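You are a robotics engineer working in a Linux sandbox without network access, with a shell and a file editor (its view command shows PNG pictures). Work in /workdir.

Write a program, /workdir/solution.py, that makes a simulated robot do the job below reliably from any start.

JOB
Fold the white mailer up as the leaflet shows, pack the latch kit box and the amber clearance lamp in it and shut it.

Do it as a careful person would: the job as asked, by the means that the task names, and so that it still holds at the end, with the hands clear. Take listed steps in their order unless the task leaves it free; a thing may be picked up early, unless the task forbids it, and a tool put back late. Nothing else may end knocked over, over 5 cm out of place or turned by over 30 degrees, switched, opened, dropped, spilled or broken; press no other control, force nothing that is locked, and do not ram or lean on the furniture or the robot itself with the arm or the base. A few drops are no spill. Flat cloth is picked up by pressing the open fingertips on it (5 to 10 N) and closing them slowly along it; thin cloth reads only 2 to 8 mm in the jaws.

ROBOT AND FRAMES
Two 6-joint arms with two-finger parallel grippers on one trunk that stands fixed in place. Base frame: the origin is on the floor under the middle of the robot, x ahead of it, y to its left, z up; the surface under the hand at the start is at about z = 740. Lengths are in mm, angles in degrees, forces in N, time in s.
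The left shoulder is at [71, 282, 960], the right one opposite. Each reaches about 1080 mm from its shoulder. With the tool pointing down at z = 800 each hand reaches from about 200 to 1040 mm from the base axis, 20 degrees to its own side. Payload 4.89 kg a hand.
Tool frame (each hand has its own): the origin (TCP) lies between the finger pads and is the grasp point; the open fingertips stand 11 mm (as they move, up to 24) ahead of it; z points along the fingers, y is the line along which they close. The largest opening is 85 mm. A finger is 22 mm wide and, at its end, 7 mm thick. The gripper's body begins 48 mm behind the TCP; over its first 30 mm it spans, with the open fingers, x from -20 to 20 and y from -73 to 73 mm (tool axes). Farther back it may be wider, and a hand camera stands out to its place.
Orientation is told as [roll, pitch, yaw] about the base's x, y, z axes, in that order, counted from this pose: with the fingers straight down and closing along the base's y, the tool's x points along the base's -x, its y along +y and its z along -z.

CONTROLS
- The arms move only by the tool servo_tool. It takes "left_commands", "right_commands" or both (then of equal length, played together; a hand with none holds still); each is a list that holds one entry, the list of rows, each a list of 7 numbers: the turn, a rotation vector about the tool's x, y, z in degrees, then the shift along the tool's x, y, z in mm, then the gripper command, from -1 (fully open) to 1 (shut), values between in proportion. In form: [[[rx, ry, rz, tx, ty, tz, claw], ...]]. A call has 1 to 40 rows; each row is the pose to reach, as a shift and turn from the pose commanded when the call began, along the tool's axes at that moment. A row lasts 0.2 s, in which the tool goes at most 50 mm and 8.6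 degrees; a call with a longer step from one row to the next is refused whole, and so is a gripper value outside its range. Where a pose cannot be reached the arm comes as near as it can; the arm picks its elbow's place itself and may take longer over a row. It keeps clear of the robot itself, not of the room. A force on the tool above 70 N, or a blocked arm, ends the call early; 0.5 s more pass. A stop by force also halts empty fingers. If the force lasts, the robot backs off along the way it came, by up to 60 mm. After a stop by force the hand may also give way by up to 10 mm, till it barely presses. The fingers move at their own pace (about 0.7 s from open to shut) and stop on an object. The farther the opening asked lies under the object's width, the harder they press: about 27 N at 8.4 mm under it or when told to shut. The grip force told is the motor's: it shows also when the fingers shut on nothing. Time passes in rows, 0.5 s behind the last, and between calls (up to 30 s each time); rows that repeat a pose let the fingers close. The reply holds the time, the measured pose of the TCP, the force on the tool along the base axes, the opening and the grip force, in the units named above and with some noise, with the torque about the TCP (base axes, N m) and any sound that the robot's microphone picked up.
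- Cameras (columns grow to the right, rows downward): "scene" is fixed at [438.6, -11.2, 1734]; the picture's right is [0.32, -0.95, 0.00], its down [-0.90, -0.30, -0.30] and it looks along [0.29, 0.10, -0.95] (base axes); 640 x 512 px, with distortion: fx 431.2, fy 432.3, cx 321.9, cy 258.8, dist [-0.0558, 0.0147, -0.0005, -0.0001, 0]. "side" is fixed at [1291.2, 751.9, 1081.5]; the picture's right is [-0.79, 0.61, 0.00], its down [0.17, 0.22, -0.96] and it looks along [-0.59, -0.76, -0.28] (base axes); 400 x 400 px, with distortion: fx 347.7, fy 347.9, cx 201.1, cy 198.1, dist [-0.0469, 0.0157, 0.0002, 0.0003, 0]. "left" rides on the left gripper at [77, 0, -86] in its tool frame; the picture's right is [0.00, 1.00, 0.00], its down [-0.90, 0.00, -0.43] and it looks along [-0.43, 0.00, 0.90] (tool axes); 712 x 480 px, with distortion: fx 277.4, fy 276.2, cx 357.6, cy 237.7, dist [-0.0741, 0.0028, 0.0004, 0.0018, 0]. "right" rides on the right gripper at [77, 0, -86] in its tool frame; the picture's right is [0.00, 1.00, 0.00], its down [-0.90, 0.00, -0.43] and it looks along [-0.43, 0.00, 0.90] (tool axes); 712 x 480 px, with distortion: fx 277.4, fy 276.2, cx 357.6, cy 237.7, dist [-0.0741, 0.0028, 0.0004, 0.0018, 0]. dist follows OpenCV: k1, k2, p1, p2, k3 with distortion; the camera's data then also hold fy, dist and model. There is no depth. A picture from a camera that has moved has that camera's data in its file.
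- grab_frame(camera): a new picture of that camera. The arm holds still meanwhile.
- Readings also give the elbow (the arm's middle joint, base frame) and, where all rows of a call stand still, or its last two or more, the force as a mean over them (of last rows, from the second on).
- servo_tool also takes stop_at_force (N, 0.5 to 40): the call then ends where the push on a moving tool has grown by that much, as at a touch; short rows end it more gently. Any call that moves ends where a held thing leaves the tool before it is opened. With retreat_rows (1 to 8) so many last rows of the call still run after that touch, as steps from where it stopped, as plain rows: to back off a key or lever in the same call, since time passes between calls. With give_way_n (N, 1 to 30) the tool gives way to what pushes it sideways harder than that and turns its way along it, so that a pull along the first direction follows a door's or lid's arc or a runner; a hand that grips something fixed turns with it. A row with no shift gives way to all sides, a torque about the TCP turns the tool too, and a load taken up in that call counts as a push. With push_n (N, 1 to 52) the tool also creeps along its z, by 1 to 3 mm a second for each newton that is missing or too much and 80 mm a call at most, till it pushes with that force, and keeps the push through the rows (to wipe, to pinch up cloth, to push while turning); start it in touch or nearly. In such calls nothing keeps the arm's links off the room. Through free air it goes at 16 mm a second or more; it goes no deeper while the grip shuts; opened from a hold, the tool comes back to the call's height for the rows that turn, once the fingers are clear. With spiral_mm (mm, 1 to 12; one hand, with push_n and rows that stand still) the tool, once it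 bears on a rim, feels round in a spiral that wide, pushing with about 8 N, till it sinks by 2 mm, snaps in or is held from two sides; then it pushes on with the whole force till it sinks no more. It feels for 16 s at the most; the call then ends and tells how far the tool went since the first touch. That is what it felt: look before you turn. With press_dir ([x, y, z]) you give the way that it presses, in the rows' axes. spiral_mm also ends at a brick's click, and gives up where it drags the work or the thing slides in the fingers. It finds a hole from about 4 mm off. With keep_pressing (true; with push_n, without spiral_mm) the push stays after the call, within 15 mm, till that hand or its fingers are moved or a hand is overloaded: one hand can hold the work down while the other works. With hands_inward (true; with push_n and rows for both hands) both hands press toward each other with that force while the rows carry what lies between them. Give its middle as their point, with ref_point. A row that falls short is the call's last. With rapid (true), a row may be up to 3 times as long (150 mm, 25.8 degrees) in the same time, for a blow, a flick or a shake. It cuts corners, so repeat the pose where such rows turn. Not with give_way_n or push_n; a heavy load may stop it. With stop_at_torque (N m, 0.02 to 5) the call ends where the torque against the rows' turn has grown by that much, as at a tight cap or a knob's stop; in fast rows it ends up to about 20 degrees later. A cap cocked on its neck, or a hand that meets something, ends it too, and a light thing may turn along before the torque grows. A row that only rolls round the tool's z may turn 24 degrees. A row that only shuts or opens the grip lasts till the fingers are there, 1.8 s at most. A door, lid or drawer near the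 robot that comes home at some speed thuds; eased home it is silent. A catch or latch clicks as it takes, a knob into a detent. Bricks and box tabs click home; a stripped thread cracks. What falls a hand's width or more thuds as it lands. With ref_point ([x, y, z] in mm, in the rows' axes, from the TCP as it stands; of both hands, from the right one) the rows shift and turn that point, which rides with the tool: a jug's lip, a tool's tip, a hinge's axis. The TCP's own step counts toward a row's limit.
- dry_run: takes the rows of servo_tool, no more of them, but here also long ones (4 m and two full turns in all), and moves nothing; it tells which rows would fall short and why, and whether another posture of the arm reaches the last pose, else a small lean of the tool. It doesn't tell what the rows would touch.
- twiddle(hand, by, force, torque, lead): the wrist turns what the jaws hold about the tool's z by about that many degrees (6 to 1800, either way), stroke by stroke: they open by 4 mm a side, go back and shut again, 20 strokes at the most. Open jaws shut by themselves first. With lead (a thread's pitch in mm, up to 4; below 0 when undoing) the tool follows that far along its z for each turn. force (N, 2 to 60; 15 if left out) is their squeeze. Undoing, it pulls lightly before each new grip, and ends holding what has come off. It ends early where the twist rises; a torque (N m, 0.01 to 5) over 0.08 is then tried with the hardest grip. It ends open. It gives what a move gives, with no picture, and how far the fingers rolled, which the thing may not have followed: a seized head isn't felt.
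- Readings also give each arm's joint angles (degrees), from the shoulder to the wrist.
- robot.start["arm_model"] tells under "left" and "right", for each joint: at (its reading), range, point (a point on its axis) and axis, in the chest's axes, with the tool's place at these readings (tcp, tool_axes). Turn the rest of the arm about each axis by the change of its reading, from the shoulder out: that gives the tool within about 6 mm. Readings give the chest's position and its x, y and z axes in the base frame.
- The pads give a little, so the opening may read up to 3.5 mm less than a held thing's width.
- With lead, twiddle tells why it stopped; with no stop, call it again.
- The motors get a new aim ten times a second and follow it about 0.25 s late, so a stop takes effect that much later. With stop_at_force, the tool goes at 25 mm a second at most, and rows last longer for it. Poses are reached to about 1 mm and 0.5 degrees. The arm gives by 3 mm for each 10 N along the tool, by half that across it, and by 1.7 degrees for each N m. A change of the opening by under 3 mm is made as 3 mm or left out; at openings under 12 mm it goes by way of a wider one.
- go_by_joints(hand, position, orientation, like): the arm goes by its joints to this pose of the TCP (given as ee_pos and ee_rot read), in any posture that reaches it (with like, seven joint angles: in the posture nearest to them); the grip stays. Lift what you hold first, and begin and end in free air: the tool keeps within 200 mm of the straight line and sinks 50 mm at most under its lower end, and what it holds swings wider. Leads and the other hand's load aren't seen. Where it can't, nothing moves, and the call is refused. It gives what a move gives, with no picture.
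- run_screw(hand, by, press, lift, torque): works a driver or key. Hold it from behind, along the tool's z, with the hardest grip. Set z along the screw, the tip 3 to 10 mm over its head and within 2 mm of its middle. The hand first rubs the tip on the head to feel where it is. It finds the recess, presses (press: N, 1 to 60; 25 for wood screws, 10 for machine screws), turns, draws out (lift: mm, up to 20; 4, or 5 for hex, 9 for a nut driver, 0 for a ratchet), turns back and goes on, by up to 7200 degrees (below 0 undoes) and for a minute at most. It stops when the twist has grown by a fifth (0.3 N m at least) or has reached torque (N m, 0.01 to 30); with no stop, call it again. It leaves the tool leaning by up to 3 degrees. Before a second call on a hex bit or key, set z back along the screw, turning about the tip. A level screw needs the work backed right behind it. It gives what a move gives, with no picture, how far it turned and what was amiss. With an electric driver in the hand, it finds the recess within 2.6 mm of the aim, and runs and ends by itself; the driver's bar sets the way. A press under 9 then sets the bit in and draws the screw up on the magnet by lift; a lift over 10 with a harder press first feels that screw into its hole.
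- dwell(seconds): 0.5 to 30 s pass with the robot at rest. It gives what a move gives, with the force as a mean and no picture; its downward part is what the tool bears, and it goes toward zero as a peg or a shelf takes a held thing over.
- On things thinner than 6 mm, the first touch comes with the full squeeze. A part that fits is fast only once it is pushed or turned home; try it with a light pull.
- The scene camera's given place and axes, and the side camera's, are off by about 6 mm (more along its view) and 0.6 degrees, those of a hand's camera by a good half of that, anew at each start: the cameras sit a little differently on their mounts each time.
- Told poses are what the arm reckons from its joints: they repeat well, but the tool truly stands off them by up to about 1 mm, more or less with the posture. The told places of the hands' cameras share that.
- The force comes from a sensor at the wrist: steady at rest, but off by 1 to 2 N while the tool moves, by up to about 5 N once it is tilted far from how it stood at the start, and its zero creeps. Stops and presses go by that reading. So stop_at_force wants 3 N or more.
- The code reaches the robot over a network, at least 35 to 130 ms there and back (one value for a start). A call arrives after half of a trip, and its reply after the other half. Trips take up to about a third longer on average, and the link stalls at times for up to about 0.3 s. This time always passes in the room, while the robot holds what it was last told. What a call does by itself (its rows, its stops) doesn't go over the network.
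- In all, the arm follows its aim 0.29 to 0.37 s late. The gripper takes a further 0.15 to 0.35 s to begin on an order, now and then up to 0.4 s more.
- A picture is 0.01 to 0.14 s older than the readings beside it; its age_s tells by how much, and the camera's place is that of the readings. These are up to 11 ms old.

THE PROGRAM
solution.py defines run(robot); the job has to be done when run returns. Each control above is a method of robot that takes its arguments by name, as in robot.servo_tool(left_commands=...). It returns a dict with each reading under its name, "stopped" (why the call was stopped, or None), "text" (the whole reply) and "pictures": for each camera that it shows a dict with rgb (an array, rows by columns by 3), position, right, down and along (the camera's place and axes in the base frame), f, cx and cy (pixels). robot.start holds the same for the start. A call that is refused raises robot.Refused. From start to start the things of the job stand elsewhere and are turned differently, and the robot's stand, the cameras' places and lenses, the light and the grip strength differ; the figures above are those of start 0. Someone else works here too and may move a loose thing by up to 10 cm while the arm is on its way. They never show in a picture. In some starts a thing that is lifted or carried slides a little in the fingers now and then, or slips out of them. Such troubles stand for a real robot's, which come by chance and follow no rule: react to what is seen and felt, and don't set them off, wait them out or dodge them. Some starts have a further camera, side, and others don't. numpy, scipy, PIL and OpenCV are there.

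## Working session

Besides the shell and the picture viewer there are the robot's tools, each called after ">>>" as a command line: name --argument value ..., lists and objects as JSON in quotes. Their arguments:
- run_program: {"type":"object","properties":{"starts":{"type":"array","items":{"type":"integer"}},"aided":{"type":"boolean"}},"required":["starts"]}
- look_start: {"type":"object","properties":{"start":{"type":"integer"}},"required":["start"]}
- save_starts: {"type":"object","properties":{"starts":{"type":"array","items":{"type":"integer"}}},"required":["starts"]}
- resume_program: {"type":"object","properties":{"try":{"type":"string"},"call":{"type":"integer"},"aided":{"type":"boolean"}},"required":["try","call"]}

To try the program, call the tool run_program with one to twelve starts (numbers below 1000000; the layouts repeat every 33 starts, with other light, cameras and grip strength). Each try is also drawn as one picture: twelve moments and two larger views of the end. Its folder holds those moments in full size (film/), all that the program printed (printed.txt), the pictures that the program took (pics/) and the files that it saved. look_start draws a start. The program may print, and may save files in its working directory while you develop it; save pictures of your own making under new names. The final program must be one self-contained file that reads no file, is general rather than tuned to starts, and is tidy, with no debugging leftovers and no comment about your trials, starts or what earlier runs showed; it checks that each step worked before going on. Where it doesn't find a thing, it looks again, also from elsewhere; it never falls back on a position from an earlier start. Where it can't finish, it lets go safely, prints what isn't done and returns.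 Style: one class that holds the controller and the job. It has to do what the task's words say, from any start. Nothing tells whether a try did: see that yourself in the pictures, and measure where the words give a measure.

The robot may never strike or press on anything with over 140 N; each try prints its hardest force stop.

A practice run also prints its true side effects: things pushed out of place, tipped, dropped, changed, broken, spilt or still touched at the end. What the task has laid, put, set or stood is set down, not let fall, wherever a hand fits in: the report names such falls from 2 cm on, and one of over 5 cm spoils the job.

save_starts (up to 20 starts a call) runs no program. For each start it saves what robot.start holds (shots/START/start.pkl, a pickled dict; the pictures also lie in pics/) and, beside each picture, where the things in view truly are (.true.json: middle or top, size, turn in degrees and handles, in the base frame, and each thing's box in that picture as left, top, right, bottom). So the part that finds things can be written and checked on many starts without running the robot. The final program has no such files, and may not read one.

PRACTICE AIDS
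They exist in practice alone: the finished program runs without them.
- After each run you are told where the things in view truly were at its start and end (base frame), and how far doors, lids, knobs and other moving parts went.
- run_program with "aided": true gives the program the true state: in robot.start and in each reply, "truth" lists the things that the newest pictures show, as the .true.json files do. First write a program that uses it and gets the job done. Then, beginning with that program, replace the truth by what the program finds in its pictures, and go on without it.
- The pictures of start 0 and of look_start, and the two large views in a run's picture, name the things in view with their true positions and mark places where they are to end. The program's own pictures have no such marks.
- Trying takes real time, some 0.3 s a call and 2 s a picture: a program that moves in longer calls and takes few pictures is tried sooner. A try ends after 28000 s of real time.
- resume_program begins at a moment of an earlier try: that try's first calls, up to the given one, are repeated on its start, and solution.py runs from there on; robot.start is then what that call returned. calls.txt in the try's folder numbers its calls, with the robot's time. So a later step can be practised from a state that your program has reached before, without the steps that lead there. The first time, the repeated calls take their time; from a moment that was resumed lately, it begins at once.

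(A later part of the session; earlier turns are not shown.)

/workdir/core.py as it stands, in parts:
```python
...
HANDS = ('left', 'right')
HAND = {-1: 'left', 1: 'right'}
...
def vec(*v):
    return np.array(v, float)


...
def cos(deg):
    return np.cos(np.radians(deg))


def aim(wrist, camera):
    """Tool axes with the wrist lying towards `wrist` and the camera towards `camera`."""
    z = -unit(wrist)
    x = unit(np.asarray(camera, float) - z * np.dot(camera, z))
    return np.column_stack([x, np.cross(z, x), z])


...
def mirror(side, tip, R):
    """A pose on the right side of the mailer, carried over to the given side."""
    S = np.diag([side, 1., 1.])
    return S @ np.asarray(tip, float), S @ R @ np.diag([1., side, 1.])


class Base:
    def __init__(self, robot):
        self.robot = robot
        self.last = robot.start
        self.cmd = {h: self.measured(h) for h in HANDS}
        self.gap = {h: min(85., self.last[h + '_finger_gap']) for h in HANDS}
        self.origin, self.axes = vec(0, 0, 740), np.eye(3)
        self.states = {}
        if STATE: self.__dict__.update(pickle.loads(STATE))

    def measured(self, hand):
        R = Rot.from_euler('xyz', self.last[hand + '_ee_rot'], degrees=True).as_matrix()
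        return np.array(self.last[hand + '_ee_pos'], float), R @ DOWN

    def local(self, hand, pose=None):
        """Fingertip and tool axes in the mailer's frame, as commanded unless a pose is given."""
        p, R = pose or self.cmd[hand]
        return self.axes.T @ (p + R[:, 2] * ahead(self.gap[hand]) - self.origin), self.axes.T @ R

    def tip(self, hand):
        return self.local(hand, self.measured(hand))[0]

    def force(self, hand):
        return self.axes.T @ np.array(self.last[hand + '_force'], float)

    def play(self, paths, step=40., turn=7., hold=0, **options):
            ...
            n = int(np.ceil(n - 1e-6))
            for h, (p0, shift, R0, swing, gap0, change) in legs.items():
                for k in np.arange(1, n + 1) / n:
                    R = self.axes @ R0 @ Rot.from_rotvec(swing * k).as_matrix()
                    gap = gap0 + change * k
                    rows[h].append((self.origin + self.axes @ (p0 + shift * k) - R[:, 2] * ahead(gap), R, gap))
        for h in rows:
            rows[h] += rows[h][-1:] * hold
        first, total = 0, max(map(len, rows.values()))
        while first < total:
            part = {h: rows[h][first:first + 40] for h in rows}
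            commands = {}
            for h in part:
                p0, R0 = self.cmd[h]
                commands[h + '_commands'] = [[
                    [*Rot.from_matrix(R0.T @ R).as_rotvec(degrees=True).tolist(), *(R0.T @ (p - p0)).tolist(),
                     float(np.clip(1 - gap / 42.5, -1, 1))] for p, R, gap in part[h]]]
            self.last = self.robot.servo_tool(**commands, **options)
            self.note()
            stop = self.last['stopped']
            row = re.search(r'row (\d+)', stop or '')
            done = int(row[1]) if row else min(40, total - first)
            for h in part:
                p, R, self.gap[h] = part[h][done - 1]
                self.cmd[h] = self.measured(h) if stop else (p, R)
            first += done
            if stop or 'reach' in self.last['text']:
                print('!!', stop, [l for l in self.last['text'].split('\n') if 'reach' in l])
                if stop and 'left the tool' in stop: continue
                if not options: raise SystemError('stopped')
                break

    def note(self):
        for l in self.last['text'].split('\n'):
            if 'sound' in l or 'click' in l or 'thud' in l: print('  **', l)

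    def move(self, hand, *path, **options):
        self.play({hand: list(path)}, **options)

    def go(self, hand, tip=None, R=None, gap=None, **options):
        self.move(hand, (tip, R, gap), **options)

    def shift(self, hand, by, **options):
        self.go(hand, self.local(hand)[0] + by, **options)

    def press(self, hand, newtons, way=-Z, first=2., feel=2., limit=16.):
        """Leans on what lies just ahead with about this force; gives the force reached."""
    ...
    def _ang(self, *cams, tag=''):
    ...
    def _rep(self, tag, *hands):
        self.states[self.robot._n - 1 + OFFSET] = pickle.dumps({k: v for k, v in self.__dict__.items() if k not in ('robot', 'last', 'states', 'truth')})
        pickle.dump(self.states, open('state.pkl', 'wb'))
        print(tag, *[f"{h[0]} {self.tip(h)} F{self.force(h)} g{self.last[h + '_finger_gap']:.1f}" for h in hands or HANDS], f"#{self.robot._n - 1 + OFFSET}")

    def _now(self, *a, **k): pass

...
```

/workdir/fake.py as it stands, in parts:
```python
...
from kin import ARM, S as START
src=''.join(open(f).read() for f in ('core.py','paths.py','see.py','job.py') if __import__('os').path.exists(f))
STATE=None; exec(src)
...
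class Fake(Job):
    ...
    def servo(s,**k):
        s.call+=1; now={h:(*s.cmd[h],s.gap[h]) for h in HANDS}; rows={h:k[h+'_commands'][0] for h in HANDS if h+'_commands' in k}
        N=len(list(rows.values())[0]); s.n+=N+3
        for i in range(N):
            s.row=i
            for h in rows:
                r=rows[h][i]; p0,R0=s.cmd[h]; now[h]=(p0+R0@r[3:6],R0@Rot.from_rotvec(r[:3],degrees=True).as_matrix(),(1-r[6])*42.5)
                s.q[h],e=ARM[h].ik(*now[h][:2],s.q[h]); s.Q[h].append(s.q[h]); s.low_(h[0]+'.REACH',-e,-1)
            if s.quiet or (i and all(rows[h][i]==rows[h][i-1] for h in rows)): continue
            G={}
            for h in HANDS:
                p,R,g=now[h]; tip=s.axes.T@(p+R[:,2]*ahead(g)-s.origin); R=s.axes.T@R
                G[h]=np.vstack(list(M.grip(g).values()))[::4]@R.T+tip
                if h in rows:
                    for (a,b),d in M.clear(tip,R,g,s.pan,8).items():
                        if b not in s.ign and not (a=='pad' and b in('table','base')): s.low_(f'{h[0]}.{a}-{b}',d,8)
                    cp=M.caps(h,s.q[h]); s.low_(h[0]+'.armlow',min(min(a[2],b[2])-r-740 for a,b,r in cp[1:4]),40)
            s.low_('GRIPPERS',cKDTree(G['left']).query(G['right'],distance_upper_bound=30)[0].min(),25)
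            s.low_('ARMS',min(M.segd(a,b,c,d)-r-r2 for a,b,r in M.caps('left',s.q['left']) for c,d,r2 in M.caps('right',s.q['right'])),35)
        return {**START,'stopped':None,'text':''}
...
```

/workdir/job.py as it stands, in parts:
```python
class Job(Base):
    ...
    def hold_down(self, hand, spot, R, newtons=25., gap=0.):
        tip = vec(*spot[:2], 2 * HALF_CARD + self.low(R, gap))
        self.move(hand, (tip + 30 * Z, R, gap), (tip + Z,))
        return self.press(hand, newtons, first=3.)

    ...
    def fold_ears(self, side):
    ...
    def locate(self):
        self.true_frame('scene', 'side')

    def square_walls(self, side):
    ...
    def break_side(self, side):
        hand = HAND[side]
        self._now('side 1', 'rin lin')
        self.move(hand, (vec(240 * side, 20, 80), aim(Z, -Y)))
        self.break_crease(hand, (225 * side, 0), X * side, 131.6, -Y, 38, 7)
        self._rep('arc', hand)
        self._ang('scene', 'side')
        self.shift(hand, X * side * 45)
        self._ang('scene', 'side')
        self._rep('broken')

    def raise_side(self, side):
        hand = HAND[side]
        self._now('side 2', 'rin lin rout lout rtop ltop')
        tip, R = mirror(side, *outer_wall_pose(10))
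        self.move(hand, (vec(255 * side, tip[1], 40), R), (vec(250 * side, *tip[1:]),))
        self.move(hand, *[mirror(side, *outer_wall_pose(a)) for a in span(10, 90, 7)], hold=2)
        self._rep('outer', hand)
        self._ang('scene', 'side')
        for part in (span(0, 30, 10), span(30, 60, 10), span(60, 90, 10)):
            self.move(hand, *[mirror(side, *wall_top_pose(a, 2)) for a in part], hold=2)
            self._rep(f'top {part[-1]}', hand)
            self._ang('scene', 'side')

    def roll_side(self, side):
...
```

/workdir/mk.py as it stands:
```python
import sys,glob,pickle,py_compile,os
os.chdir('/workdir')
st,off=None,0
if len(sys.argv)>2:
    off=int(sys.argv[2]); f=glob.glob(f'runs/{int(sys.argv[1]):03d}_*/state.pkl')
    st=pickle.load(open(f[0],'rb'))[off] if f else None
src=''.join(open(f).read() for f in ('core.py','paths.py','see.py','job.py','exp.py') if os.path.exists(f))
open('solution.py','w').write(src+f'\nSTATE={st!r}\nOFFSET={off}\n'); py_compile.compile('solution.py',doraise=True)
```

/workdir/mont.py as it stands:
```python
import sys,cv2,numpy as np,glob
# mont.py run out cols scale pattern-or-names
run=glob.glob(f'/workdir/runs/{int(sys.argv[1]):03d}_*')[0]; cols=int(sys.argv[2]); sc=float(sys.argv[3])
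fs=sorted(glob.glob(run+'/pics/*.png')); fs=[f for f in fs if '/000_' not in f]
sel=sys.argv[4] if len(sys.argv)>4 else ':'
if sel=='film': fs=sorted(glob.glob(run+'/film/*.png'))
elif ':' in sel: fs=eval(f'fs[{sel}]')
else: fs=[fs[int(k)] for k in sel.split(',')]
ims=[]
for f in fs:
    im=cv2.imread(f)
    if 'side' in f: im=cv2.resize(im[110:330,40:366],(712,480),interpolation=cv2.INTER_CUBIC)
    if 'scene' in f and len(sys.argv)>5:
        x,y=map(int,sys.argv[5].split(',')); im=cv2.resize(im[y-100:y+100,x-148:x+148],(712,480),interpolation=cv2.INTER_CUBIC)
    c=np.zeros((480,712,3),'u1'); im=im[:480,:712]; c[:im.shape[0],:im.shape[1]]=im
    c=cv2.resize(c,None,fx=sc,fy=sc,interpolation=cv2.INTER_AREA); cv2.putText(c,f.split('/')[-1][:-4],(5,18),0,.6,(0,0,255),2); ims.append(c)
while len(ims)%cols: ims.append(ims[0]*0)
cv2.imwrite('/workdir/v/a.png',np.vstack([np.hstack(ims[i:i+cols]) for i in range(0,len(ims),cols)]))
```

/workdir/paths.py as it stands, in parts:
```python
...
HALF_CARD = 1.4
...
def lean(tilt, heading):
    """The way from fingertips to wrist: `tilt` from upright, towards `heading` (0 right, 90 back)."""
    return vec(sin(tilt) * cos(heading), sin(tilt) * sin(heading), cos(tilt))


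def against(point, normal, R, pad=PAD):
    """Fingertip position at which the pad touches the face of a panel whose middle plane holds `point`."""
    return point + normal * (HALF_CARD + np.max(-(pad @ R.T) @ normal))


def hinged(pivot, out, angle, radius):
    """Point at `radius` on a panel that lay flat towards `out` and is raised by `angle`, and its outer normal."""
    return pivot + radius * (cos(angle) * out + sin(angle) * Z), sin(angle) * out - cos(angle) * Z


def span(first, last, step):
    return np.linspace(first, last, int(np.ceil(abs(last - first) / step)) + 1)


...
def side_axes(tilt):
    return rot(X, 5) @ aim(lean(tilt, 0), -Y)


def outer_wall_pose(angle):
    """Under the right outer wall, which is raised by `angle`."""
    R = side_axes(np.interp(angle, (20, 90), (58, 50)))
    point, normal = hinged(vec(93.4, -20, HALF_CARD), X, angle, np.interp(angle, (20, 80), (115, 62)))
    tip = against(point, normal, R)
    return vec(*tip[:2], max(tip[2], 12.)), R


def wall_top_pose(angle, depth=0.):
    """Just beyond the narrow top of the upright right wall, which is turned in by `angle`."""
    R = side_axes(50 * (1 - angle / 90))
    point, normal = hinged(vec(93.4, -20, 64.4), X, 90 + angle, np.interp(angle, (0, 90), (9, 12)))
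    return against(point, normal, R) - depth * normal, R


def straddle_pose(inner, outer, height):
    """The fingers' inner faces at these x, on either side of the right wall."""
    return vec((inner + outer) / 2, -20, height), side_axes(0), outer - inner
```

>>> resume_program --try "028_start0" --call 129 --aided true

```text
start 0: the program ran to its end; ended at 339 s after 65 calls; force stops 0; side effects: ml box left inner is still touched; picture: runs/029_start0/film.png
truly, at the start (base frame, mm): white mailer middle [728.0, 112.0, 741.0], turned -115.0 degrees; latch kit box middle [972.0, 298.0, 749.0], turned -121.0 degrees; white mailer inside top [732.0, 110.0, 743.0], turned -115.0 degrees; amber clearance lamp middle [506.0, -120.0, 749.0], turned -150.0 degrees; white mailer right inner wall middle [645.0, -63.0, 741.0], turned to 0.0 degrees (shut 90.0, open 0.0); white mailer left front ear middle [701.0, 251.0, 741.0], turned to -0.0 degrees (shut 90.0, open 0.0); white mailer right wall top middle [660.0, -32.0, 741.0], turned to 0.0 degrees (shut 90.0, open 0.0); white mailer right outer wall middle [675.0, -1.0, 741.0], turned to -0.0 degrees (shut 90.0, open 0.0); white mailer right front ear middle [604.0, 45.0, 741.0], turned to -0.0 degrees (shut 90.0, open 0.0); white mailer left wall top middle [797.0, 257.0, 741.0], turned to 0.0 degrees (shut 90.0, open 0.0); white mailer left inner wall middle [812.0, 287.0, 741.0], turned to 0.0 degrees (shut 90.0, open 0.0); white mailer left outer wall middle [782.0, 225.0, 741.0], turned to -0.0 degrees (shut 90.0, open 0.0); white mailer front wall middle [651.0, 149.0, 741.0], turned to 0.0 degrees (shut 90.0, open 0.0); white mailer right back ear middle [756.0, -27.0, 741.0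], turned to 0.0 degrees (shut 90.0, open 0.0); brown bullet plug middle [656.0, -372.0, 746.0], turned 45.0 degrees; brown bullet plug middle [634.0, -395.0, 746.0], turned 45.0 degrees
truly, at the end (base frame, mm): white mailer middle [712.0, 61.0, 742.0], turned -97.0 degrees; latch kit box middle [972.0, 298.0, 749.0], turned -121.0 degrees; white mailer inside top [716.0, 60.0, 743.0], turned -97.0 degrees; amber clearance lamp middle [506.0, -120.0, 749.0], turned -150.0 degrees; white mailer left inner wall middle [736.0, 254.0, 741.0], turned to 0.8 degrees (shut 90.0, open 0.0); white mailer left wall top middle [731.0, 220.0, 741.0], turned to 0.1 degrees (shut 90.0, open 0.0); white mailer left outer wall middle [727.0, 185.0, 742.0], turned to -1.0 degrees (shut 90.0, open 0.0); white mailer right lid wing middle [759.0, -51.0, 857.0], turned to 1.3 degrees (shut 90.0, open 0.0); white mailer right front ear middle [669.0, -27.0, 772.0], turned to 85.2 degrees (shut 90.0, open 0.0); white mailer left front ear middle [665.0, 181.0, 772.0], turned to -13.6 degrees (shut 90.0, open 0.0); white mailer left back ear middle [786.0, 166.0, 772.0], turned to -13.2 degrees (shut 90.0, open 0.0); white mailer right back ear middle [732.0, -33.0, 773.0], turned to 87.4 degrees (shut 90.0, open 0.0); white mailer lid middle [773.0, 53.0, 857.0], turned to -3.1 degrees (shut 90.0, open 0.0); white mailer right outer wall middle [696.0, -63.0, 742.0], turned to 0.5 degrees (shut 90.0, open 0.0); white mailer front wall middle [657.0, 68.0, 773.0], turned to 87.9 degrees (shut 90.0, open 0.0); white mailer right wall top middle [692.0, -98.0, 742.0], turned to -0.2 degrees (shut 90.0, open 0.0)
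truly, parts that move: white mailer right inner wall turns from 90 (shut) to 0 (open) degrees: 0 at the start, -0.4 to 0.2 on the way, -0.3 at the end; white mailer left front ear turns from 90 (shut) to 0 (open) degrees: -0 at the start, -29.7 to 0.1 on the way, -13.6 at the end; white mailer right wall top turns from 90 (shut) to 0 (open) degrees: 0 at the start, -0.3 to 0 on the way, -0.2 at the end; white mailer right outer wall turns from 90 (shut) to 0 (open) degrees: -0 at the start, -0 to 0.5 on the way, 0.5 at the end; white mailer right front ear turns from 90 (shut) to 0 (open) degrees: -0 at the start, -29.7 to 143.6 on the way, 85.2 at the end; white mailer left wall top turns from 90 (shut) to 0 (open) degrees: 0 at the start, -0.6 to 0.5 on the way, 0.1 at the end; white mailer left inner wall turns from 90 (shut) to 0 (open) degrees: 0 at the start, 0 to 0.8 on the way, 0.8 at the end; white mailer left outer wall turns from 90 (shut) to 0 (open) degrees: -0 at the start, -1.1 to 0.9 on the way, -1 at the end
.7  1.1] g0.0 #131
    Fwall=93 LBear=-13 LFear=-14 RBear=88 RFear=85 (array([-0.2,  2.6,  3. ]), -96.0, 1)
nudge r [67.8 61.9 45.7] F[-1.1  2.7  1.5] g0.0 #135
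    Bwall=93 LBear=-13 LFear=-14 lid=-3 RBear=88 RFear=85 RLwing=1 (array([-0.7, -1.5,  4. ]), -97.0, 1)
    LBear=-13 LFear=-14 RBear=88 RFear=85 RLwing=1 (array([-0.7, -1.5,  2. ]), -97.0, 0)
   edge right 8.4 -2.9 -0.3
arc r [195.4  -0.   80.2] F[-0.3 -0.1 -0.3] g0.0 #153
    LBear=-13 LFear=-14 RBear=88 RFear=85 RLwing=1 (array([-0.7, -1.5,  2. ]), -97.0, 0)
    LBear=-13 LFear=-14 RBear=88 RFear=85 RLwing=1 (array([-0.7, -1.5,  2. ]), -97.0, 0)
broken l [-184.2   -0.3    6.2] F[ 0.2 -2.3 23.9] g70.0 r [240.2  -0.   80. ] F[-1.2 -0.2  0.2] g0.0 #158
outer r [ 99.  -19.6  63.1] F[-0.4 -1.2  2.6] g0.0 #160
    Fwall=88 LBear=-13 LFear=-14 RBear=88 RFear=85 RLwing=1 (array([-0.7, -1.5,  2. ]), -97.0, 0)
top 30.0 r [ 91.3 -20.2  74.9] F[ 0.1 -0.6  1.8] g0.0 #163
    Fwall=88 LBear=-13 LFear=-14 RBear=88 RFear=85 RLwing=1 (array([-0.7, -1.5,  2. ]), -97.0, 0)
top 60.0 r [ 84.2 -20.3  71.4] F[-0.2 -0.3  1.7] g0.0 #166
    Fwall=88 LBear=-13 LFear=-14 lid=-3 RBear=87 RFear=85 RLwing=1 (array([-0.7, -1.5,  2. ]), -97.0, 0)
top 90.0 r [ 81.6 -20.7  64.8] F[ 0.2 -0.2  0. ] g0.0 #169
    Fwall=88 LBear=-13 LFear=-14 lid=-3 RBear=87 RFear=85 RLwing=1 (array([-0.7, -1.5,  2. ]), -97.0, 0)
    Fwall=88 LBear=-13 LFear=-14 lid=-3 RBear=87 RFear=85 RLwing=1 (array([-0.7, -1.5,  2. ]), -97.0, 0)
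(50, 97, 46) r [ 73.6 -20.3  45.9] F[-0.1 -0.3  0.3] g46.9 #175
    Bwall=88 Fwall=88 LBear=-13 LFear=-14 RBear=87 RFear=85 RLwing=1 (array([-0.7, -1.5,  2. ]), -97.0, 0)
(72, 96, 31) r [ 83.7 -20.2  31.1] F[-0.4  0.6  0.3] g24.1 #178
    Bwall=88 Fwall=88 LBear=-13 LFear=-14 RBear=87 RFear=85 RLwing=1 (array([-0.8, -0.5,  2. ]), -97.0, 0)
(80, 96, 28) r [ 88. -20.  28.] F[-0.3  0.5  1.1] g16.0 #181
    Fwall=88 LBear=-13 LFear=-14 RBear=87 RFear=85 RLwing=1 (array([-0.8, -0.5,  2. ]), -97.0, 0)
(86, 96, 27) r [ 90.5 -20.1  26.7] F[-0.   0.1  1.1] g9.9 #184
    Fwall=88 LBear=-13 LFear=-14 RBear=87 RFear=85 RLwing=1 (array([-0.8, -0.5,  2. ]), -97.0, 0)
shut r [ 89.  -20.3  27.5] F[-4.6 -0.2  1.3] g3.1 #187
    Fwall=88 LBear=-13 LFear=-14 LOwall=-1 RBear=87 RFear=90 RLwing=1 (array([-0.8, -0.5,  2. ]), -97.0, 0)
    Fwall=88 LBear=-13 LFear=-14 lid=-3 RBear=87 RFear=85 RLwing=1 (array([-0.8, -0.5,  2. ]), -97.0, 0)
free l [-184.2   -0.2    6.2] F[ 0.3 -1.6 23.7] g70.0 r [ 90.9 -20.5  97. ] F[-0.9 -0.3  1. ] g24.8 #194
```

```bash
cd /workdir && cat > exp.py <<'EOF'


def run(robot):
    s = Job(robot); h = 'right'
    for tilt, n in ((0, 7), (0, 12)):
        R = aim(lean(tilt, 0), -Y)
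        s.move(h, (vec(237, 0, 30), R), (vec(237, 0, 1),))
        s.press(h, 3, feel=1.); bench = s.tip(h)[2]; print(s.force(h))
        s.go(h, vec(237, 0, bench - 0.3), hold=2); print(s.force(h))
        print(s.press(h, n, -X, first=5., feel=1.5), s.tip(h), s.force(h))
        p = s.local(h)[0]
        for z in (0.7, 1.5, 2.2, 3, 4, 5, 6.5, 8, 11, 15):
            a = np.degrees(z / 131.6)
            s.go(h, p + vec(-131.6 * (1 - cos(a)) - 0.15 * a, 0, z), hold=1); print(z, s.tip(h), s.force(h), s.force('left'))
        s._ang('scene', 'side'); s._rep('x', h)
        if s.force(h)[0] > 3: break
        s.shift(h, X * 10)
EOF
python3 mk.py 29 158
```

```text
(no output)
```

>>> resume_program --try "029_start0" --call 158 --aided true

```text
start 0: the program ran to its end; ended at 335 s after 23 calls; force stops 0; side effects: ml box right inner is still touched; ml box left inner is still touched; picture: runs/030_start0/film.png
truly, at the start (base frame, mm): white mailer middle [728.0, 112.0, 741.0], turned -115.0 degrees; latch kit box middle [972.0, 298.0, 749.0], turned -121.0 degrees; white mailer inside top [732.0, 110.0, 743.0], turned -115.0 degrees; amber clearance lamp middle [506.0, -120.0, 749.0], turned -150.0 degrees; white mailer right inner wall middle [645.0, -63.0, 741.0], turned to 0.0 degrees (shut 90.0, open 0.0); white mailer left front ear middle [701.0, 251.0, 741.0], turned to -0.0 degrees (shut 90.0, open 0.0); white mailer right wall top middle [660.0, -32.0, 741.0], turned to 0.0 degrees (shut 90.0, open 0.0); white mailer right outer wall middle [675.0, -1.0, 741.0], turned to -0.0 degrees (shut 90.0, open 0.0); white mailer right front ear middle [604.0, 45.0, 741.0], turned to -0.0 degrees (shut 90.0, open 0.0);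 white mailer left wall top middle [797.0, 257.0, 741.0], turned to 0.0 degrees (shut 90.0, open 0.0); white mailer left inner wall middle [812.0, 287.0, 741.0], turned to 0.0 degrees (shut 90.0, open 0.0); white mailer left outer wall middle [782.0, 225.0, 741.0], turned to -0.0 degrees (shut 90.0, open 0.0); white mailer front wall middle [651.0, 149.0, 741.0], turned to 0.0 degrees (shut 90.0, open 0.0); white mailer right back ear middle [756.0, -27.0, 741.0], turned to 0.0 degrees (shut 90.0, open 0.0); brown bullet plug middle [656.0, -372.0, 746.0], turned 45.0 degrees; brown bullet plug middle [634.0, -395.0, 746.0], turned 45.0 degrees
truly, at the end (base frame, mm): white mailer middle [712.0, 61.0, 742.0], turned -97.0 degrees; latch kit box middle [972.0, 298.0, 749.0], turned -121.0 degrees; white mailer inside top [716.0, 61.0, 743.0], turned -97.0 degrees; amber clearance lamp middle [506.0, -120.0, 749.0], turned -150.0 degrees; white mailer left inner wall middle [736.0, 254.0, 741.0], turned to 0.7 degrees (shut 90.0, open 0.0); white mailer left wall top middle [731.0, 220.0, 741.0], turned to -0.6 degrees (shut 90.0, open 0.0); white mailer right inner wall middle [688.0, -131.0, 750.0], turned to 6.1 degrees (shut 90.0, open 0.0); white mailer left outer wall middle [727.0, 185.0, 742.0], turned to -0.0 degrees (shut 90.0, open 0.0); white mailer right wall top middle [692.0, -97.0, 743.0], turned to 6.1 degrees (shut 90.0, open 0.0); white mailer left front ear middle [666.0, 181.0, 771.0], turned to -13.6 degrees (shut 90.0, open 0.0); white mailer left back ear middle [786.0, 166.0, 771.0], turned to -13.3 degrees (shut 90.0, open 0.0); white mailer right outer wall middle [696.0, -63.0, 742.0], turned to 0.8 degrees (shut 90.0, open 0.0); white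 mailer right back ear middle [732.0, -33.0, 773.0], turned to 87.4 degrees (shut 90.0, open 0.0); white mailer right front ear middle [670.0, -26.0, 772.0], turned to 85.1 degrees (shut 90.0, open 0.0); white mailer left lid wing middle [786.0, 158.0, 857.0], turned to 0.0 degrees (shut 90.0, open 0.0); white mailer right lid wing middle [760.0, -51.0, 857.0], turned to 1.4 degrees (shut 90.0, open 0.0)
truly, parts that move: white mailer right inner wall turns from 90 (shut) to 0 (open) degrees: 0 at the start, -0.4 to 6.1 on the way, 6.1 at the end; white mailer left front ear turns from 90 (shut) to 0 (open) degrees: -0 at the start, -13.6 to -0 on the way, -13.6 at the end; white mailer right wall top turns from 90 (shut) to 0 (open) degrees: 0 at the start, -0.2 to 6.1 on the way, 6.1 at the end; white mailer right outer wall turns from 90 (shut) to 0 (open) degrees: -0 at the start, -0 to 0.8 on the way, 0.8 at the end; white mailer right front ear turns from 90 (shut) to 0 (open) degrees: -0 at the start, -0 to 85.2 on the way, 85.1 at the end; white mailer left wall top turns from 90 (shut) to 0 (open) degrees: 0 at the start, -0.6 to 0 on the way, -0.6 at the end; white mailer left inner wall turns from 90 (shut) to 0 (open) degrees: 0 at the start, 0 to 0.8 on the way, 0.7 at the end; white mailer left outer wall turns from 90 (shut) to 0 (open) degrees: -0 at the start, -0.1 to 0.9 on the way, -0 at the end
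[-0.2 -2.1  5.2]
[-0.7 -0.9  2.6]
6.7200655843524775 [228.8   0.2  -0.5] [6.  0.4 2.3]
0.7 [228.7   0.1  -0.4] [5.6 1.1 0.5] [ 0.6 -2.2 23.6]
1.5 [228.6  -0.    0.7] [5.6 0.5 0.5] [ 0.3 -1.9 23.7]
2.2 [228.6  -0.1   0.8] [5.8 0.4 0.4] [ 0.5 -2.  23.9]
3 [228.4   0.4   1.8] [ 6.3 -0.8  0.2] [ 0.5 -1.9 23.6]
4 [228.5   0.5   2.8] [6.3 0.9 0.1] [ 0.4 -1.8 23.7]
5 [228.3   0.5   4. ] [ 5.8  0.8 -0.2] [ 0.3 -1.9 23.5]
6.5 [228.1   0.3   5.4] [5.3 0.7 0.5] [ 0.2 -2.  23.8]
8 [227.7   0.5   7.6] [5.6 1.1 0.8] [ 0.1 -1.9 23.9]
11 [227.4   0.4  11. ] [5.9 0.7 0.7] [ 0.3 -2.  23.7]
15 [226.7   0.7  14.9] [5.4 1.1 0.7] [-0.1 -1.6 23.5]
    LBear=-13 LFear=-14 RBear=87 RFear=85 RIwall=6 RLwing=1 RWtop=6 (array([-0.8, -0.5,  2. ]), -97.0, 0)
x r [226.7   0.7  14.9] F[5.4 1.1 0.7] g0.0 #181
```

```bash
cd /workdir && python3 - <<'EOF'
s=open('paths.py').read()
a=s.index('def outer_wall_pose'); b=s.index('def wall_top_pose')
s=s[:a]+'''def side_wall_pose(outer, bend):
    """Under the right inner wall, which is bent up by `bend`, with the outer wall raised by `outer`."""
    root, _ = hinged(vec(93.4, -20, HALF_CARD), X, outer, 69.8)
    R = side_axes(np.interp(outer + bend, (60, 120), (50, 35)))
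    tip = against(*hinged(root, X, outer + bend, np.interp(outer, (30, 85), (44, 20))), R)
    return vec(*tip[:2], max(tip[2], 8.)), R


'''+s[b:]
open('paths.py','w').write(s)
j=open('job.py').read()
j=j.replace("X * side, 131.6, -Y, 38, 7)","X * side, 65, -Y, 52, 9)")
a=j.index("        tip, R = mirror(side, *outer_wall_pose(10))"); b=j.index("        self._rep('outer', hand)")
j=j[:a]+'''        path = [mirror(side, *side_wall_pose(*k)) for k in [(0, b) for b in span(10, 40, 8)] + [(a, 40) for a in span(7, 85, 7)]]
        tip, R = path[0]
        self.move(hand, (vec(250 * side, tip[1], 40), R), (vec(245 * side, *tip[1:]),))
        self.move(hand, *path, hold=2)
'''+j[b:]
open('job.py','w').write(j)
EOF
python3 fake.py "s.quiet=True;s.raise_back_wall(); s.break_front_wall(); s.raise_front_wall(); s.fold_ears(1); s.square_walls(1); s.flush(); s.quiet=False; s.break_side(1); s.raise_side(1)" | grep -v edge
cat > exp.py <<'EOF'


def run(robot):
    s = Job(robot); s.break_side(1); s.raise_side(1); s.roll_side(1)
EOF
python3 mk.py 29 158
```

```text
nudge: 
side 1: 
side 2: r.pad-rfe:3@5.3
seconds 152.6
```

>>> resume_program --try "029_start0" --call 158 --aided true

```text
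start 0: the program ran to its end; ended at 366 s after 56 calls; force stops 0; side effects: ml box left inner is still touched; picture: runs/031_start0/film.png
truly, at the start (base frame, mm): white mailer middle [728.0, 112.0, 741.0], turned -115.0 degrees; latch kit box middle [972.0, 298.0, 749.0], turned -121.0 degrees; white mailer inside top [732.0, 110.0, 743.0], turned -115.0 degrees; amber clearance lamp middle [506.0, -120.0, 749.0], turned -150.0 degrees; white mailer right inner wall middle [645.0, -63.0, 741.0], turned to 0.0 degrees (shut 90.0, open 0.0); white mailer left front ear middle [701.0, 251.0, 741.0], turned to -0.0 degrees (shut 90.0, open 0.0); white mailer right wall top middle [660.0, -32.0, 741.0], turned to 0.0 degrees (shut 90.0, open 0.0); white mailer right outer wall middle [675.0, -1.0, 741.0], turned to -0.0 degrees (shut 90.0, open 0.0); white mailer right front ear middle [604.0, 45.0, 741.0], turned to -0.0 degrees (shut 90.0, open 0.0); white mailer left wall top middle [797.0, 257.0, 741.0], turned to 0.0 degrees (shut 90.0, open 0.0); white mailer left inner wall middle [812.0, 287.0, 741.0], turned to 0.0 degrees (shut 90.0, open 0.0); white mailer left outer wall middle [782.0, 225.0, 741.0], turned to -0.0 degrees (shut 90.0, open 0.0); white mailer front wall middle [651.0, 149.0, 741.0], turned to 0.0 degrees (shut 90.0, open 0.0); white mailer right back ear middle [756.0, -27.0, 741.0], turned to 0.0 degrees (shut 90.0, open 0.0); brown bullet plug middle [656.0, -372.0, 746.0], turned 45.0 degrees; brown bullet plug middle [634.0, -395.0, 746.0], turned 45.0 degrees
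truly, at the end (base frame, mm): white mailer middle [713.0, 60.0, 742.0], turned -97.0 degrees; latch kit box middle [972.0, 298.0, 749.0], turned -121.0 degrees; white mailer inside top [717.0, 60.0, 743.0], turned -97.0 degrees; amber clearance lamp middle [506.0, -120.0, 749.0], turned -150.0 degrees; white mailer left inner wall middle [737.0, 253.0, 741.0], turned to 0.2 degrees (shut 90.0, open 0.0); white mailer left wall top middle [733.0, 219.0, 741.0], turned to 0.3 degrees (shut 90.0, open 0.0); white mailer right wall top middle [703.0, -29.0, 806.0], turned to 73.6 degrees (shut 90.0, open 0.0); white mailer left outer wall middle [728.0, 185.0, 742.0], turned to -0.6 degrees (shut 90.0, open 0.0); white mailer right front ear middle [670.0, -25.0, 774.0], turned to 89.5 degrees (shut 90.0, open 0.0); white mailer right inner wall middle [703.0, -25.0, 775.0], turned to 105.5 degrees (shut 90.0, open 0.0); white mailer right lid wing middle [765.0, -52.0, 857.0], turned to 1.3 degrees (shut 90.0, open 0.0); white mailer right outer wall middle [702.0, -32.0, 773.0], turned to 89.7 degrees (shut 90.0, open 0.0); white mailer left front ear middle [665.0, 180.0, 772.0], turned to -13.5 degrees (shut 90.0, open 0.0); white mailer left back ear middle [788.0, 165.0, 772.0], turned to -13.2 degrees (shut 90.0, open 0.0); white mailer lid middle [778.0, 52.0, 857.0], turned to -3.1 degrees (shut 90.0, open 0.0); white mailer front wall middle [657.0, 67.0, 773.0], turned to 85.0 degrees (shut 90.0, open 0.0)
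truly, parts that move: white mailer right inner wall turns from 90 (shut) to 0 (open) degrees: 0 at the start, -0.4 to 105.7 on the way, 105.5 at the end; white mailer left front ear turns from 90 (shut) to 0 (open) degrees: -0 at the start, -13.6 to -0 on the way, -13.5 at the end; white mailer right wall top turns from 90 (shut) to 0 (open) degrees: 0 at the start, -0.8 to 88.8 on the way, 73.6 at the end; white mailer right outer wall turns from 90 (shut) to 0 (open) degrees: -0 at the start, -0 to 92.2 on the way, 89.7 at the end; white mailer right front ear turns from 90 (shut) to 0 (open) degrees: -0 at the start, -0 to 126.6 on the way, 89.5 at the end; white mailer left wall top turns from 90 (shut) to 0 (open) degrees: 0 at the start, -0.6 to 0.8 on the way, 0.3 at the end; white mailer left inner wall turns from 90 (shut) to 0 (open) degrees: 0 at the start, 0 to 1.3 on the way, 0.2 at the end; white mailer left outer wall turns from 90 (shut) to 0 (open) degrees: -0 at the start, -2.7 to 6.4 on the way, -0.6 at the end
ar=-14 RBear=87 RFear=85 RIwall=46 RLwing=1 RWtop=12 (array([-0.8, -0.5,  2. ]), -97.0, 0)
    LBear=-13 LFear=-14 RBear=87 RFear=85 RIwall=19 RLwing=1 (array([-0.8, -0.5,  2. ]), -97.0, 0)
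broken l [-184.6   -0.1    6.1] F[-0.2 -1.9 23.5] g70.0 r [242.7   0.   50.7] F[-0.5 -0.5  0.6] g0.0 #177
outer r [ 91.5 -20.5  89.9] F[1.8 0.3 2.6] g0.0 #179
    Fwall=88 LBear=-13 LFear=-14 LOwall=6 RBear=89 RFear=89 RIwall=21 RLwing=1 ROwall=86 RWtop=2 (array([-1.8, -0.7, 15. ]), -97.0, 7)
top 30.0 r [ 92.2 -19.9  75.1] F[ 4.  -0.1  3. ] g0.0 #182
    Fwall=88 LBear=-13 LFear=-14 LOwall=3 RBear=90 RFear=90 RIwall=21 RLwing=1 ROwall=90 RWtop=2 (array([-0.8, -0.5,  7. ]), -97.0, 3)
top 60.0 r [ 89.9 -19.5  74.1] F[14.7 -1.8  6.8] g0.0 #185
    Fwall=87 LBear=-13 LFear=-14 LOwall=3 RBear=109 RFear=108 RIwall=24 RLwing=1 ROwall=91 RWtop=22 (array([-2.8, -0.8,  6. ]), -97.0, 3)
top 90.0 r [ 87.8 -19.4  67.8] F[19.3 -1.2  8.2] g0.0 #188
    Fwall=85 LBear=-13 LFear=-14 RBear=143 RFear=120 RIwall=21 RLwing=1 ROwall=92 RWtop=44 (array([-4.9, -0. ,  2. ]), -97.0, 0)
    Fwall=85 LBear=-13 LFear=-14 RBear=89 RFear=89 RIwall=33 RLwing=1 ROwall=86 RWtop=64 (array([-4.9, -0. ,  2. ]), -97.0, 0)
(50, 97, 46) r [ 73.3 -20.2  46.8] F[-0.2  1.1  2.6] g47.3 #194
    Fwall=85 LBear=-13 LFear=-14 RBear=89 RFear=89 RIwall=42 RLwing=1 ROwall=86 RWtop=82 (array([-4.9, -0. ,  2. ]), -97.0, 0)
(72, 96, 31) r [ 83.7 -19.9  31.2] F[-1.7 -0.7  1.6] g24.5 #197
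    Fwall=85 LBear=-13 LFear=-14 RBear=89 RFear=89 RIwall=76 RLwing=1 ROwall=89 RWtop=89 (array([-4.9, -0. ,  2. ]), -97.0, 0)
(80, 96, 28) r [ 84.1 -19.9  31.1] F[-10.5   0.9   4.5] g18.4 #200
    Fwall=85 LBear=-13 LFear=-14 LIwall=1 LOwall=-3 RBear=89 RFear=89 RIwall=77 RLwing=1 ROwall=89 RWtop=88 (array([-2.9,  0.2,  3. ]), -97.0, 1)
!! stopped in row 3 (right hand): the held thing left the tool; the commanded pose is now the measured one []
(86, 96, 27) r [ 87.8 -19.   31.4] F[-7.4 -0.7 10. ] g16.3 #204
    Fwall=85 LBear=-13 LFear=-14 RBear=89 RFear=89 RIwall=88 RLwing=1 ROwall=89 RWtop=80 (array([0. , 0.6, 2. ]), -97.0, 0)
shut r [ 88.3 -18.9  31.8] F[-6.  -2.4 10.3] g15.6 #207
    Fwall=85 LBear=-13 LFear=-14 RBear=89 RFear=89 RIwall=93 RLwing=1 ROwall=89 RWtop=77 (array([1. , 0.7, 1. ]), -97.0, 0)
    Fwall=85 LBear=-13 LFear=-14 lid=-3 RBear=90 RFear=90 RIwall=106 RLwing=1 ROwall=90 RWtop=74 (array([0. , 0.6, 2. ]), -97.0, 0)
free l [-184.9    1.5    7.8] F[-0.   0.2  4. ] g66.3 r [ 90.8 -19.2  95.9] F[-0.1 -0.5 -0.6] g25.2 #214
```

```bash
cd /workdir && ls runs/031_start0/pics | grep png | tr '\n' ' '; tail -22 runs/031_start0/calls.txt | cut -c1-250; python3 mont.py 31 2 0.9 '-4:' 330,290
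```

```text
200_side.png 216_scene.png 217_side.png 219_scene.png 220_side.png 223_scene.png 224_side.png 226_scene.png 227_side.png 229_scene.png 230_side.png 232_scene.png 233_side.png 235_scene.png 236_side.png 238_scene.png 239_side.png 241_scene.png 242_side.png 244_scene.png 245_side.png 248_scene.png 249_side.png 251_scene.png 252_side.png 255_scene.png 256_side.png 257_right.png 193 347.5 s grab_frame
194 350.3 s servo_tool
195 350.4 s grab_frame
196 350.6 s grab_frame
197 353.0 s servo_tool
198 353.1 s grab_frame
199 353.3 s grab_frame
200 354.9 s servo_tool
201 355.1 s grab_frame
202 355.2 s grab_frame
203 356.6 s servo_tool
204 357.8 s servo_tool
205 357.9 s grab_frame
206 358.1 s grab_frame
207 360.3 s servo_tool
208 360.4 s grab_frame
209 360.6 s grab_frame
210 364.1 s servo_tool
211 365.3 s servo_tool
212 365.4 s grab_frame
213 365.6 s grab_frame
214 365.7 s grab_frame
```

View /workdir/v/a.png

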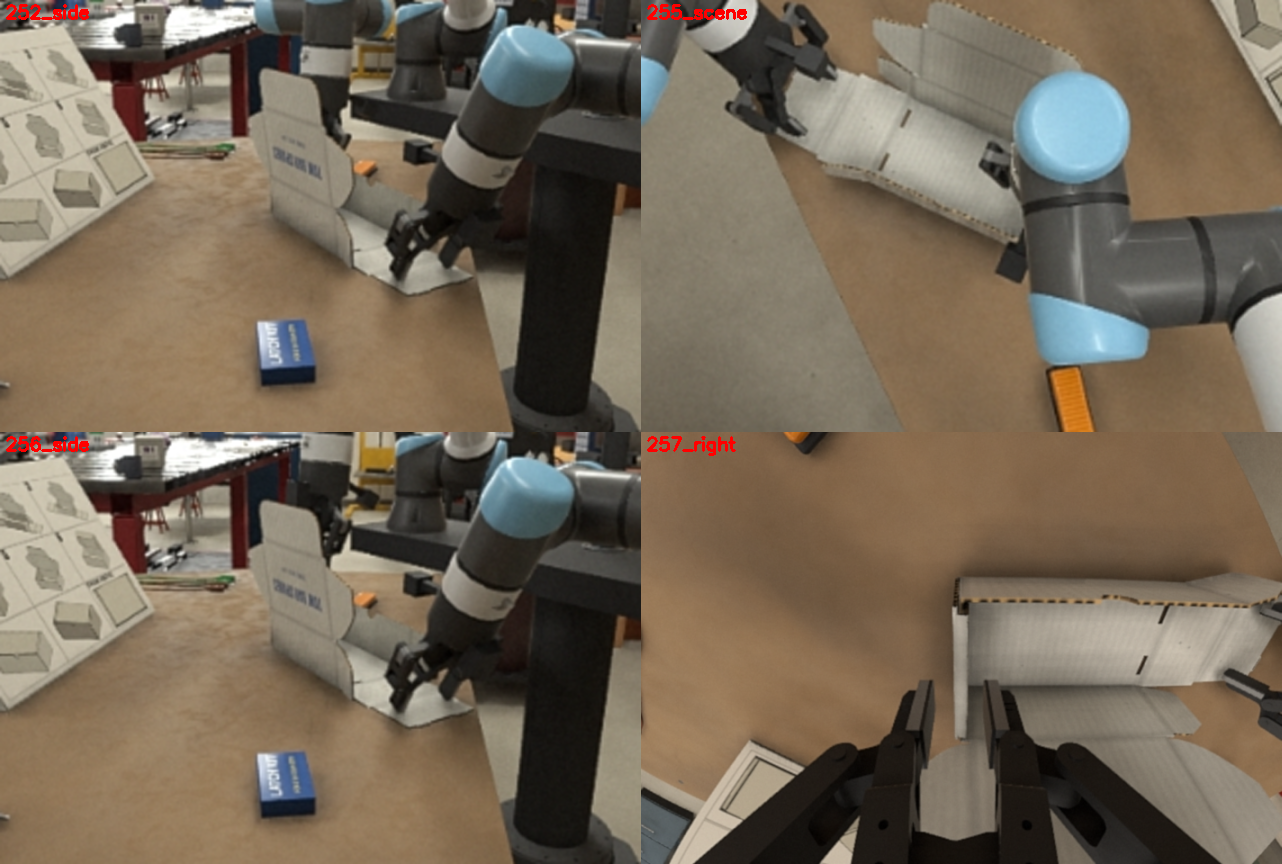

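```bash
cd /workdir && python3 - <<'EOF'
s=open('core.py').read()
a=s.index("        first, total = 0,"); b=s.index("    def note(self)")
s=s[:a]+'''        first, total = 0, max(map(len, rows.values()))
        for h in set(HANDS) - set(rows):
            rows[h] = [(*self.cmd[h], self.gap[h])] * total
        while first < total:
            part = {h: rows[h][first:first + 40] for h in HANDS}
            commands = {}
            for h in HANDS:
                p0, R0 = self.sent[h]
                if h in paths or p0 is not self.cmd[h][0]:
                    commands[h + '_commands'] = [[
                        [*Rot.from_matrix(R0.T @ R).as_rotvec(degrees=True).tolist(), *(R0.T @ (p - p0)).tolist(),
                         float(np.clip(1 - gap / 42.5, -1, 1))] for p, R, gap in part[h]]]
            self.last = self.robot.servo_tool(**commands, **options)
            self.note()
            stop = self.last['stopped']
            row = re.search(r'row (\\d+)', stop or '')
            done = int(row[1]) if row else min(40, total - first)
            for h in HANDS:
                p, R, self.gap[h] = part[h][done - 1]
                self.sent[h] = self.measured(h) if stop else (p, R)
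                if h in paths:
                    self.cmd[h] = self.sent[h]
            first += done
            if stop or 'reach' in self.last['text']:
                print('!!', stop, [l for l in self.last['text'].split('\\n') if 'reach' in l])
                if stop and 'left the tool' in stop:
                    first = min(first, total - 1)
                    continue
                if not options: raise SystemError('stopped')
                break

'''+s[b:]
s=s.replace("        if STATE: self.__dict__.update(pickle.loads(STATE))\n","        if STATE: self.__dict__.update(pickle.loads(STATE))\n        if not hasattr(self, 'sent'): self.sent = dict(self.cmd)\n")
s=s.replace("if 'sound' in l or 'click' in l or 'thud' in l: print('  **', l)","if any(w in l.lower() for w in ('sound', 'click', 'thud', 'heard', 'microphone')): print('  **', l)")
open('core.py','w').write(s)

s=open('paths.py').read()
a=s.index('def wall_top_pose'); b=s.index('def straddle_pose')
s=s[:a]+'''def wall_top_pose(angle):
    """Just beyond the narrow top of the upright right wall, which is turned in by `angle`."""
    R = side_axes(np.interp(angle, (0, 60), (30, 0)))
    root, _ = hinged(vec(93.4, -20, 64.4), X, 90 + angle, 6.9)
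    point, normal = hinged(root, X, 112 + angle, np.interp(angle, (0, 60), (4, 9)))
    return against(point, normal, R) - 2 * normal, R


'''+s[b:]
open('paths.py','w').write(s)
j=open('job.py').read()
a=j.index("        for part in (span(0, 30, 10)")
j=j[:a]+'''        for part in (span(0, 30, 10), span(30, 65, 10)):
            self.move(hand, *[mirror(side, *wall_top_pose(a)) for a in part], hold=2)
            self._rep(f'top {part[-1]}', hand)
            self._ang('scene', 'side')

    def roll_side(self, side):
        hand = HAND[side]
        pose = lambda *k: mirror(side, *straddle_pose(*k)[:2]) + (k[1] - k[0],)
        self.move(hand, pose(72, 72, 71), pose(46, 108, 71), hold=3)
        self._ang('scene', 'side')
        self.move(hand, *[pose(*k) for k in ((46, 106, 62), (46, 102, 56), (50, 97, 46), (60, 96, 36), (69, 96, 26))], step=5, hold=2)
        self._rep('down', hand)
        self._ang('scene', 'side')
        self.move(hand, pose(79, 95.5, 29), pose(90, 90, 32), step=1, hold=4)
        self._rep('shut', hand)
        print(self.last['text'])
        self._ang('scene', 'side')
        self.move(hand, pose(90, 90, 24), step=2, hold=3)
        self._rep('home', hand)
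        self._ang('scene', 'side')

    def hold_floor(self, side):
        """One fingertip on the floor and one on the flat side flap, astride the ears."""
        self._now('hold floor', 'rout lout')
        hand, (tip, R) = HAND[side], mirror(side, vec(90, -18, 90), side_axes(0))
        self.move(hand, (tip, R, 70))
        self.hold_down(hand, tip, R, 30, 70)

    def let_go(self, hand, height=100):
        self.go(hand, vec(*self.local(hand)[0][:2], height))
'''
j=j.replace("        self._rep('outer', hand)\n        self._ang('scene', 'side')\n","        self._rep('outer', hand)\n        self._ang('scene')\n")
open('job.py','w').write(j)
f=open('fake.py').read()
f=f.replace("p0,R0=s.cmd[h]","p0,R0=s.sent[h]")
open('fake.py','w').write(f)
EOF
cat > exp.py <<'EOF'


def run(robot):
    s = Job(robot)
    s.hold_floor(1); s.let_go('left'); s.go('left', vec(-200, -10, 120), aim(Z, -Y), 0); s.locate(); s._rep('swapped')
    s.fold_ears(-1); s.square_walls(-1); s.locate(); s.break_side(-1); s.locate(); s.raise_side(-1); s.roll_side(-1)
EOF
python3 fake.py "s.quiet=True;s.raise_back_wall(); s.break_front_wall(); s.raise_front_wall(); s.fold_ears(1); s.flush(); s.quiet=False; s.hold_floor(1); s.let_go('left'); s.go('left', vec(-200, -10, 120), aim(Z, -Y), 0);s.fold_ears(-1); s.square_walls(-1); s.locate(); s.break_side(-1); s.locate(); s.raise_side(-1); s.roll_side(-1); s._now('r','',lout=90,ltop=90,lin=90); s.let_go('right'); s.break_side(1); s.raise_side(1); s.roll_side(1)" | grep -v edge; python3 mk.py 28 129
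```

```text
ear out: 
hold floor: 
ear: l.pad-lout:4@2.6
ear out: 
ear: l.pad-lout:5@2.7 l.pad-lbe:7@2.15 l.link-front:4@3.0
ear out: 
nudge: l.pad-lfe:2@2.6
nudge: l.link-lwing:0@2.6 l.pad-lbe:0@2.7 l.pad-lid:0@2.7 l.pad-lwing:1@2.7 l.body-lwing:0@2.7 l.link-lid:4@2.7
side 1: 

side 2: l.pad-lfe:0@7.8 l.link-lfe:1@8.3
r: 
side 1: 

side 2: r.pad-rfe:0@7.8 r.link-rfe:1@8.3
seconds 224.8
```

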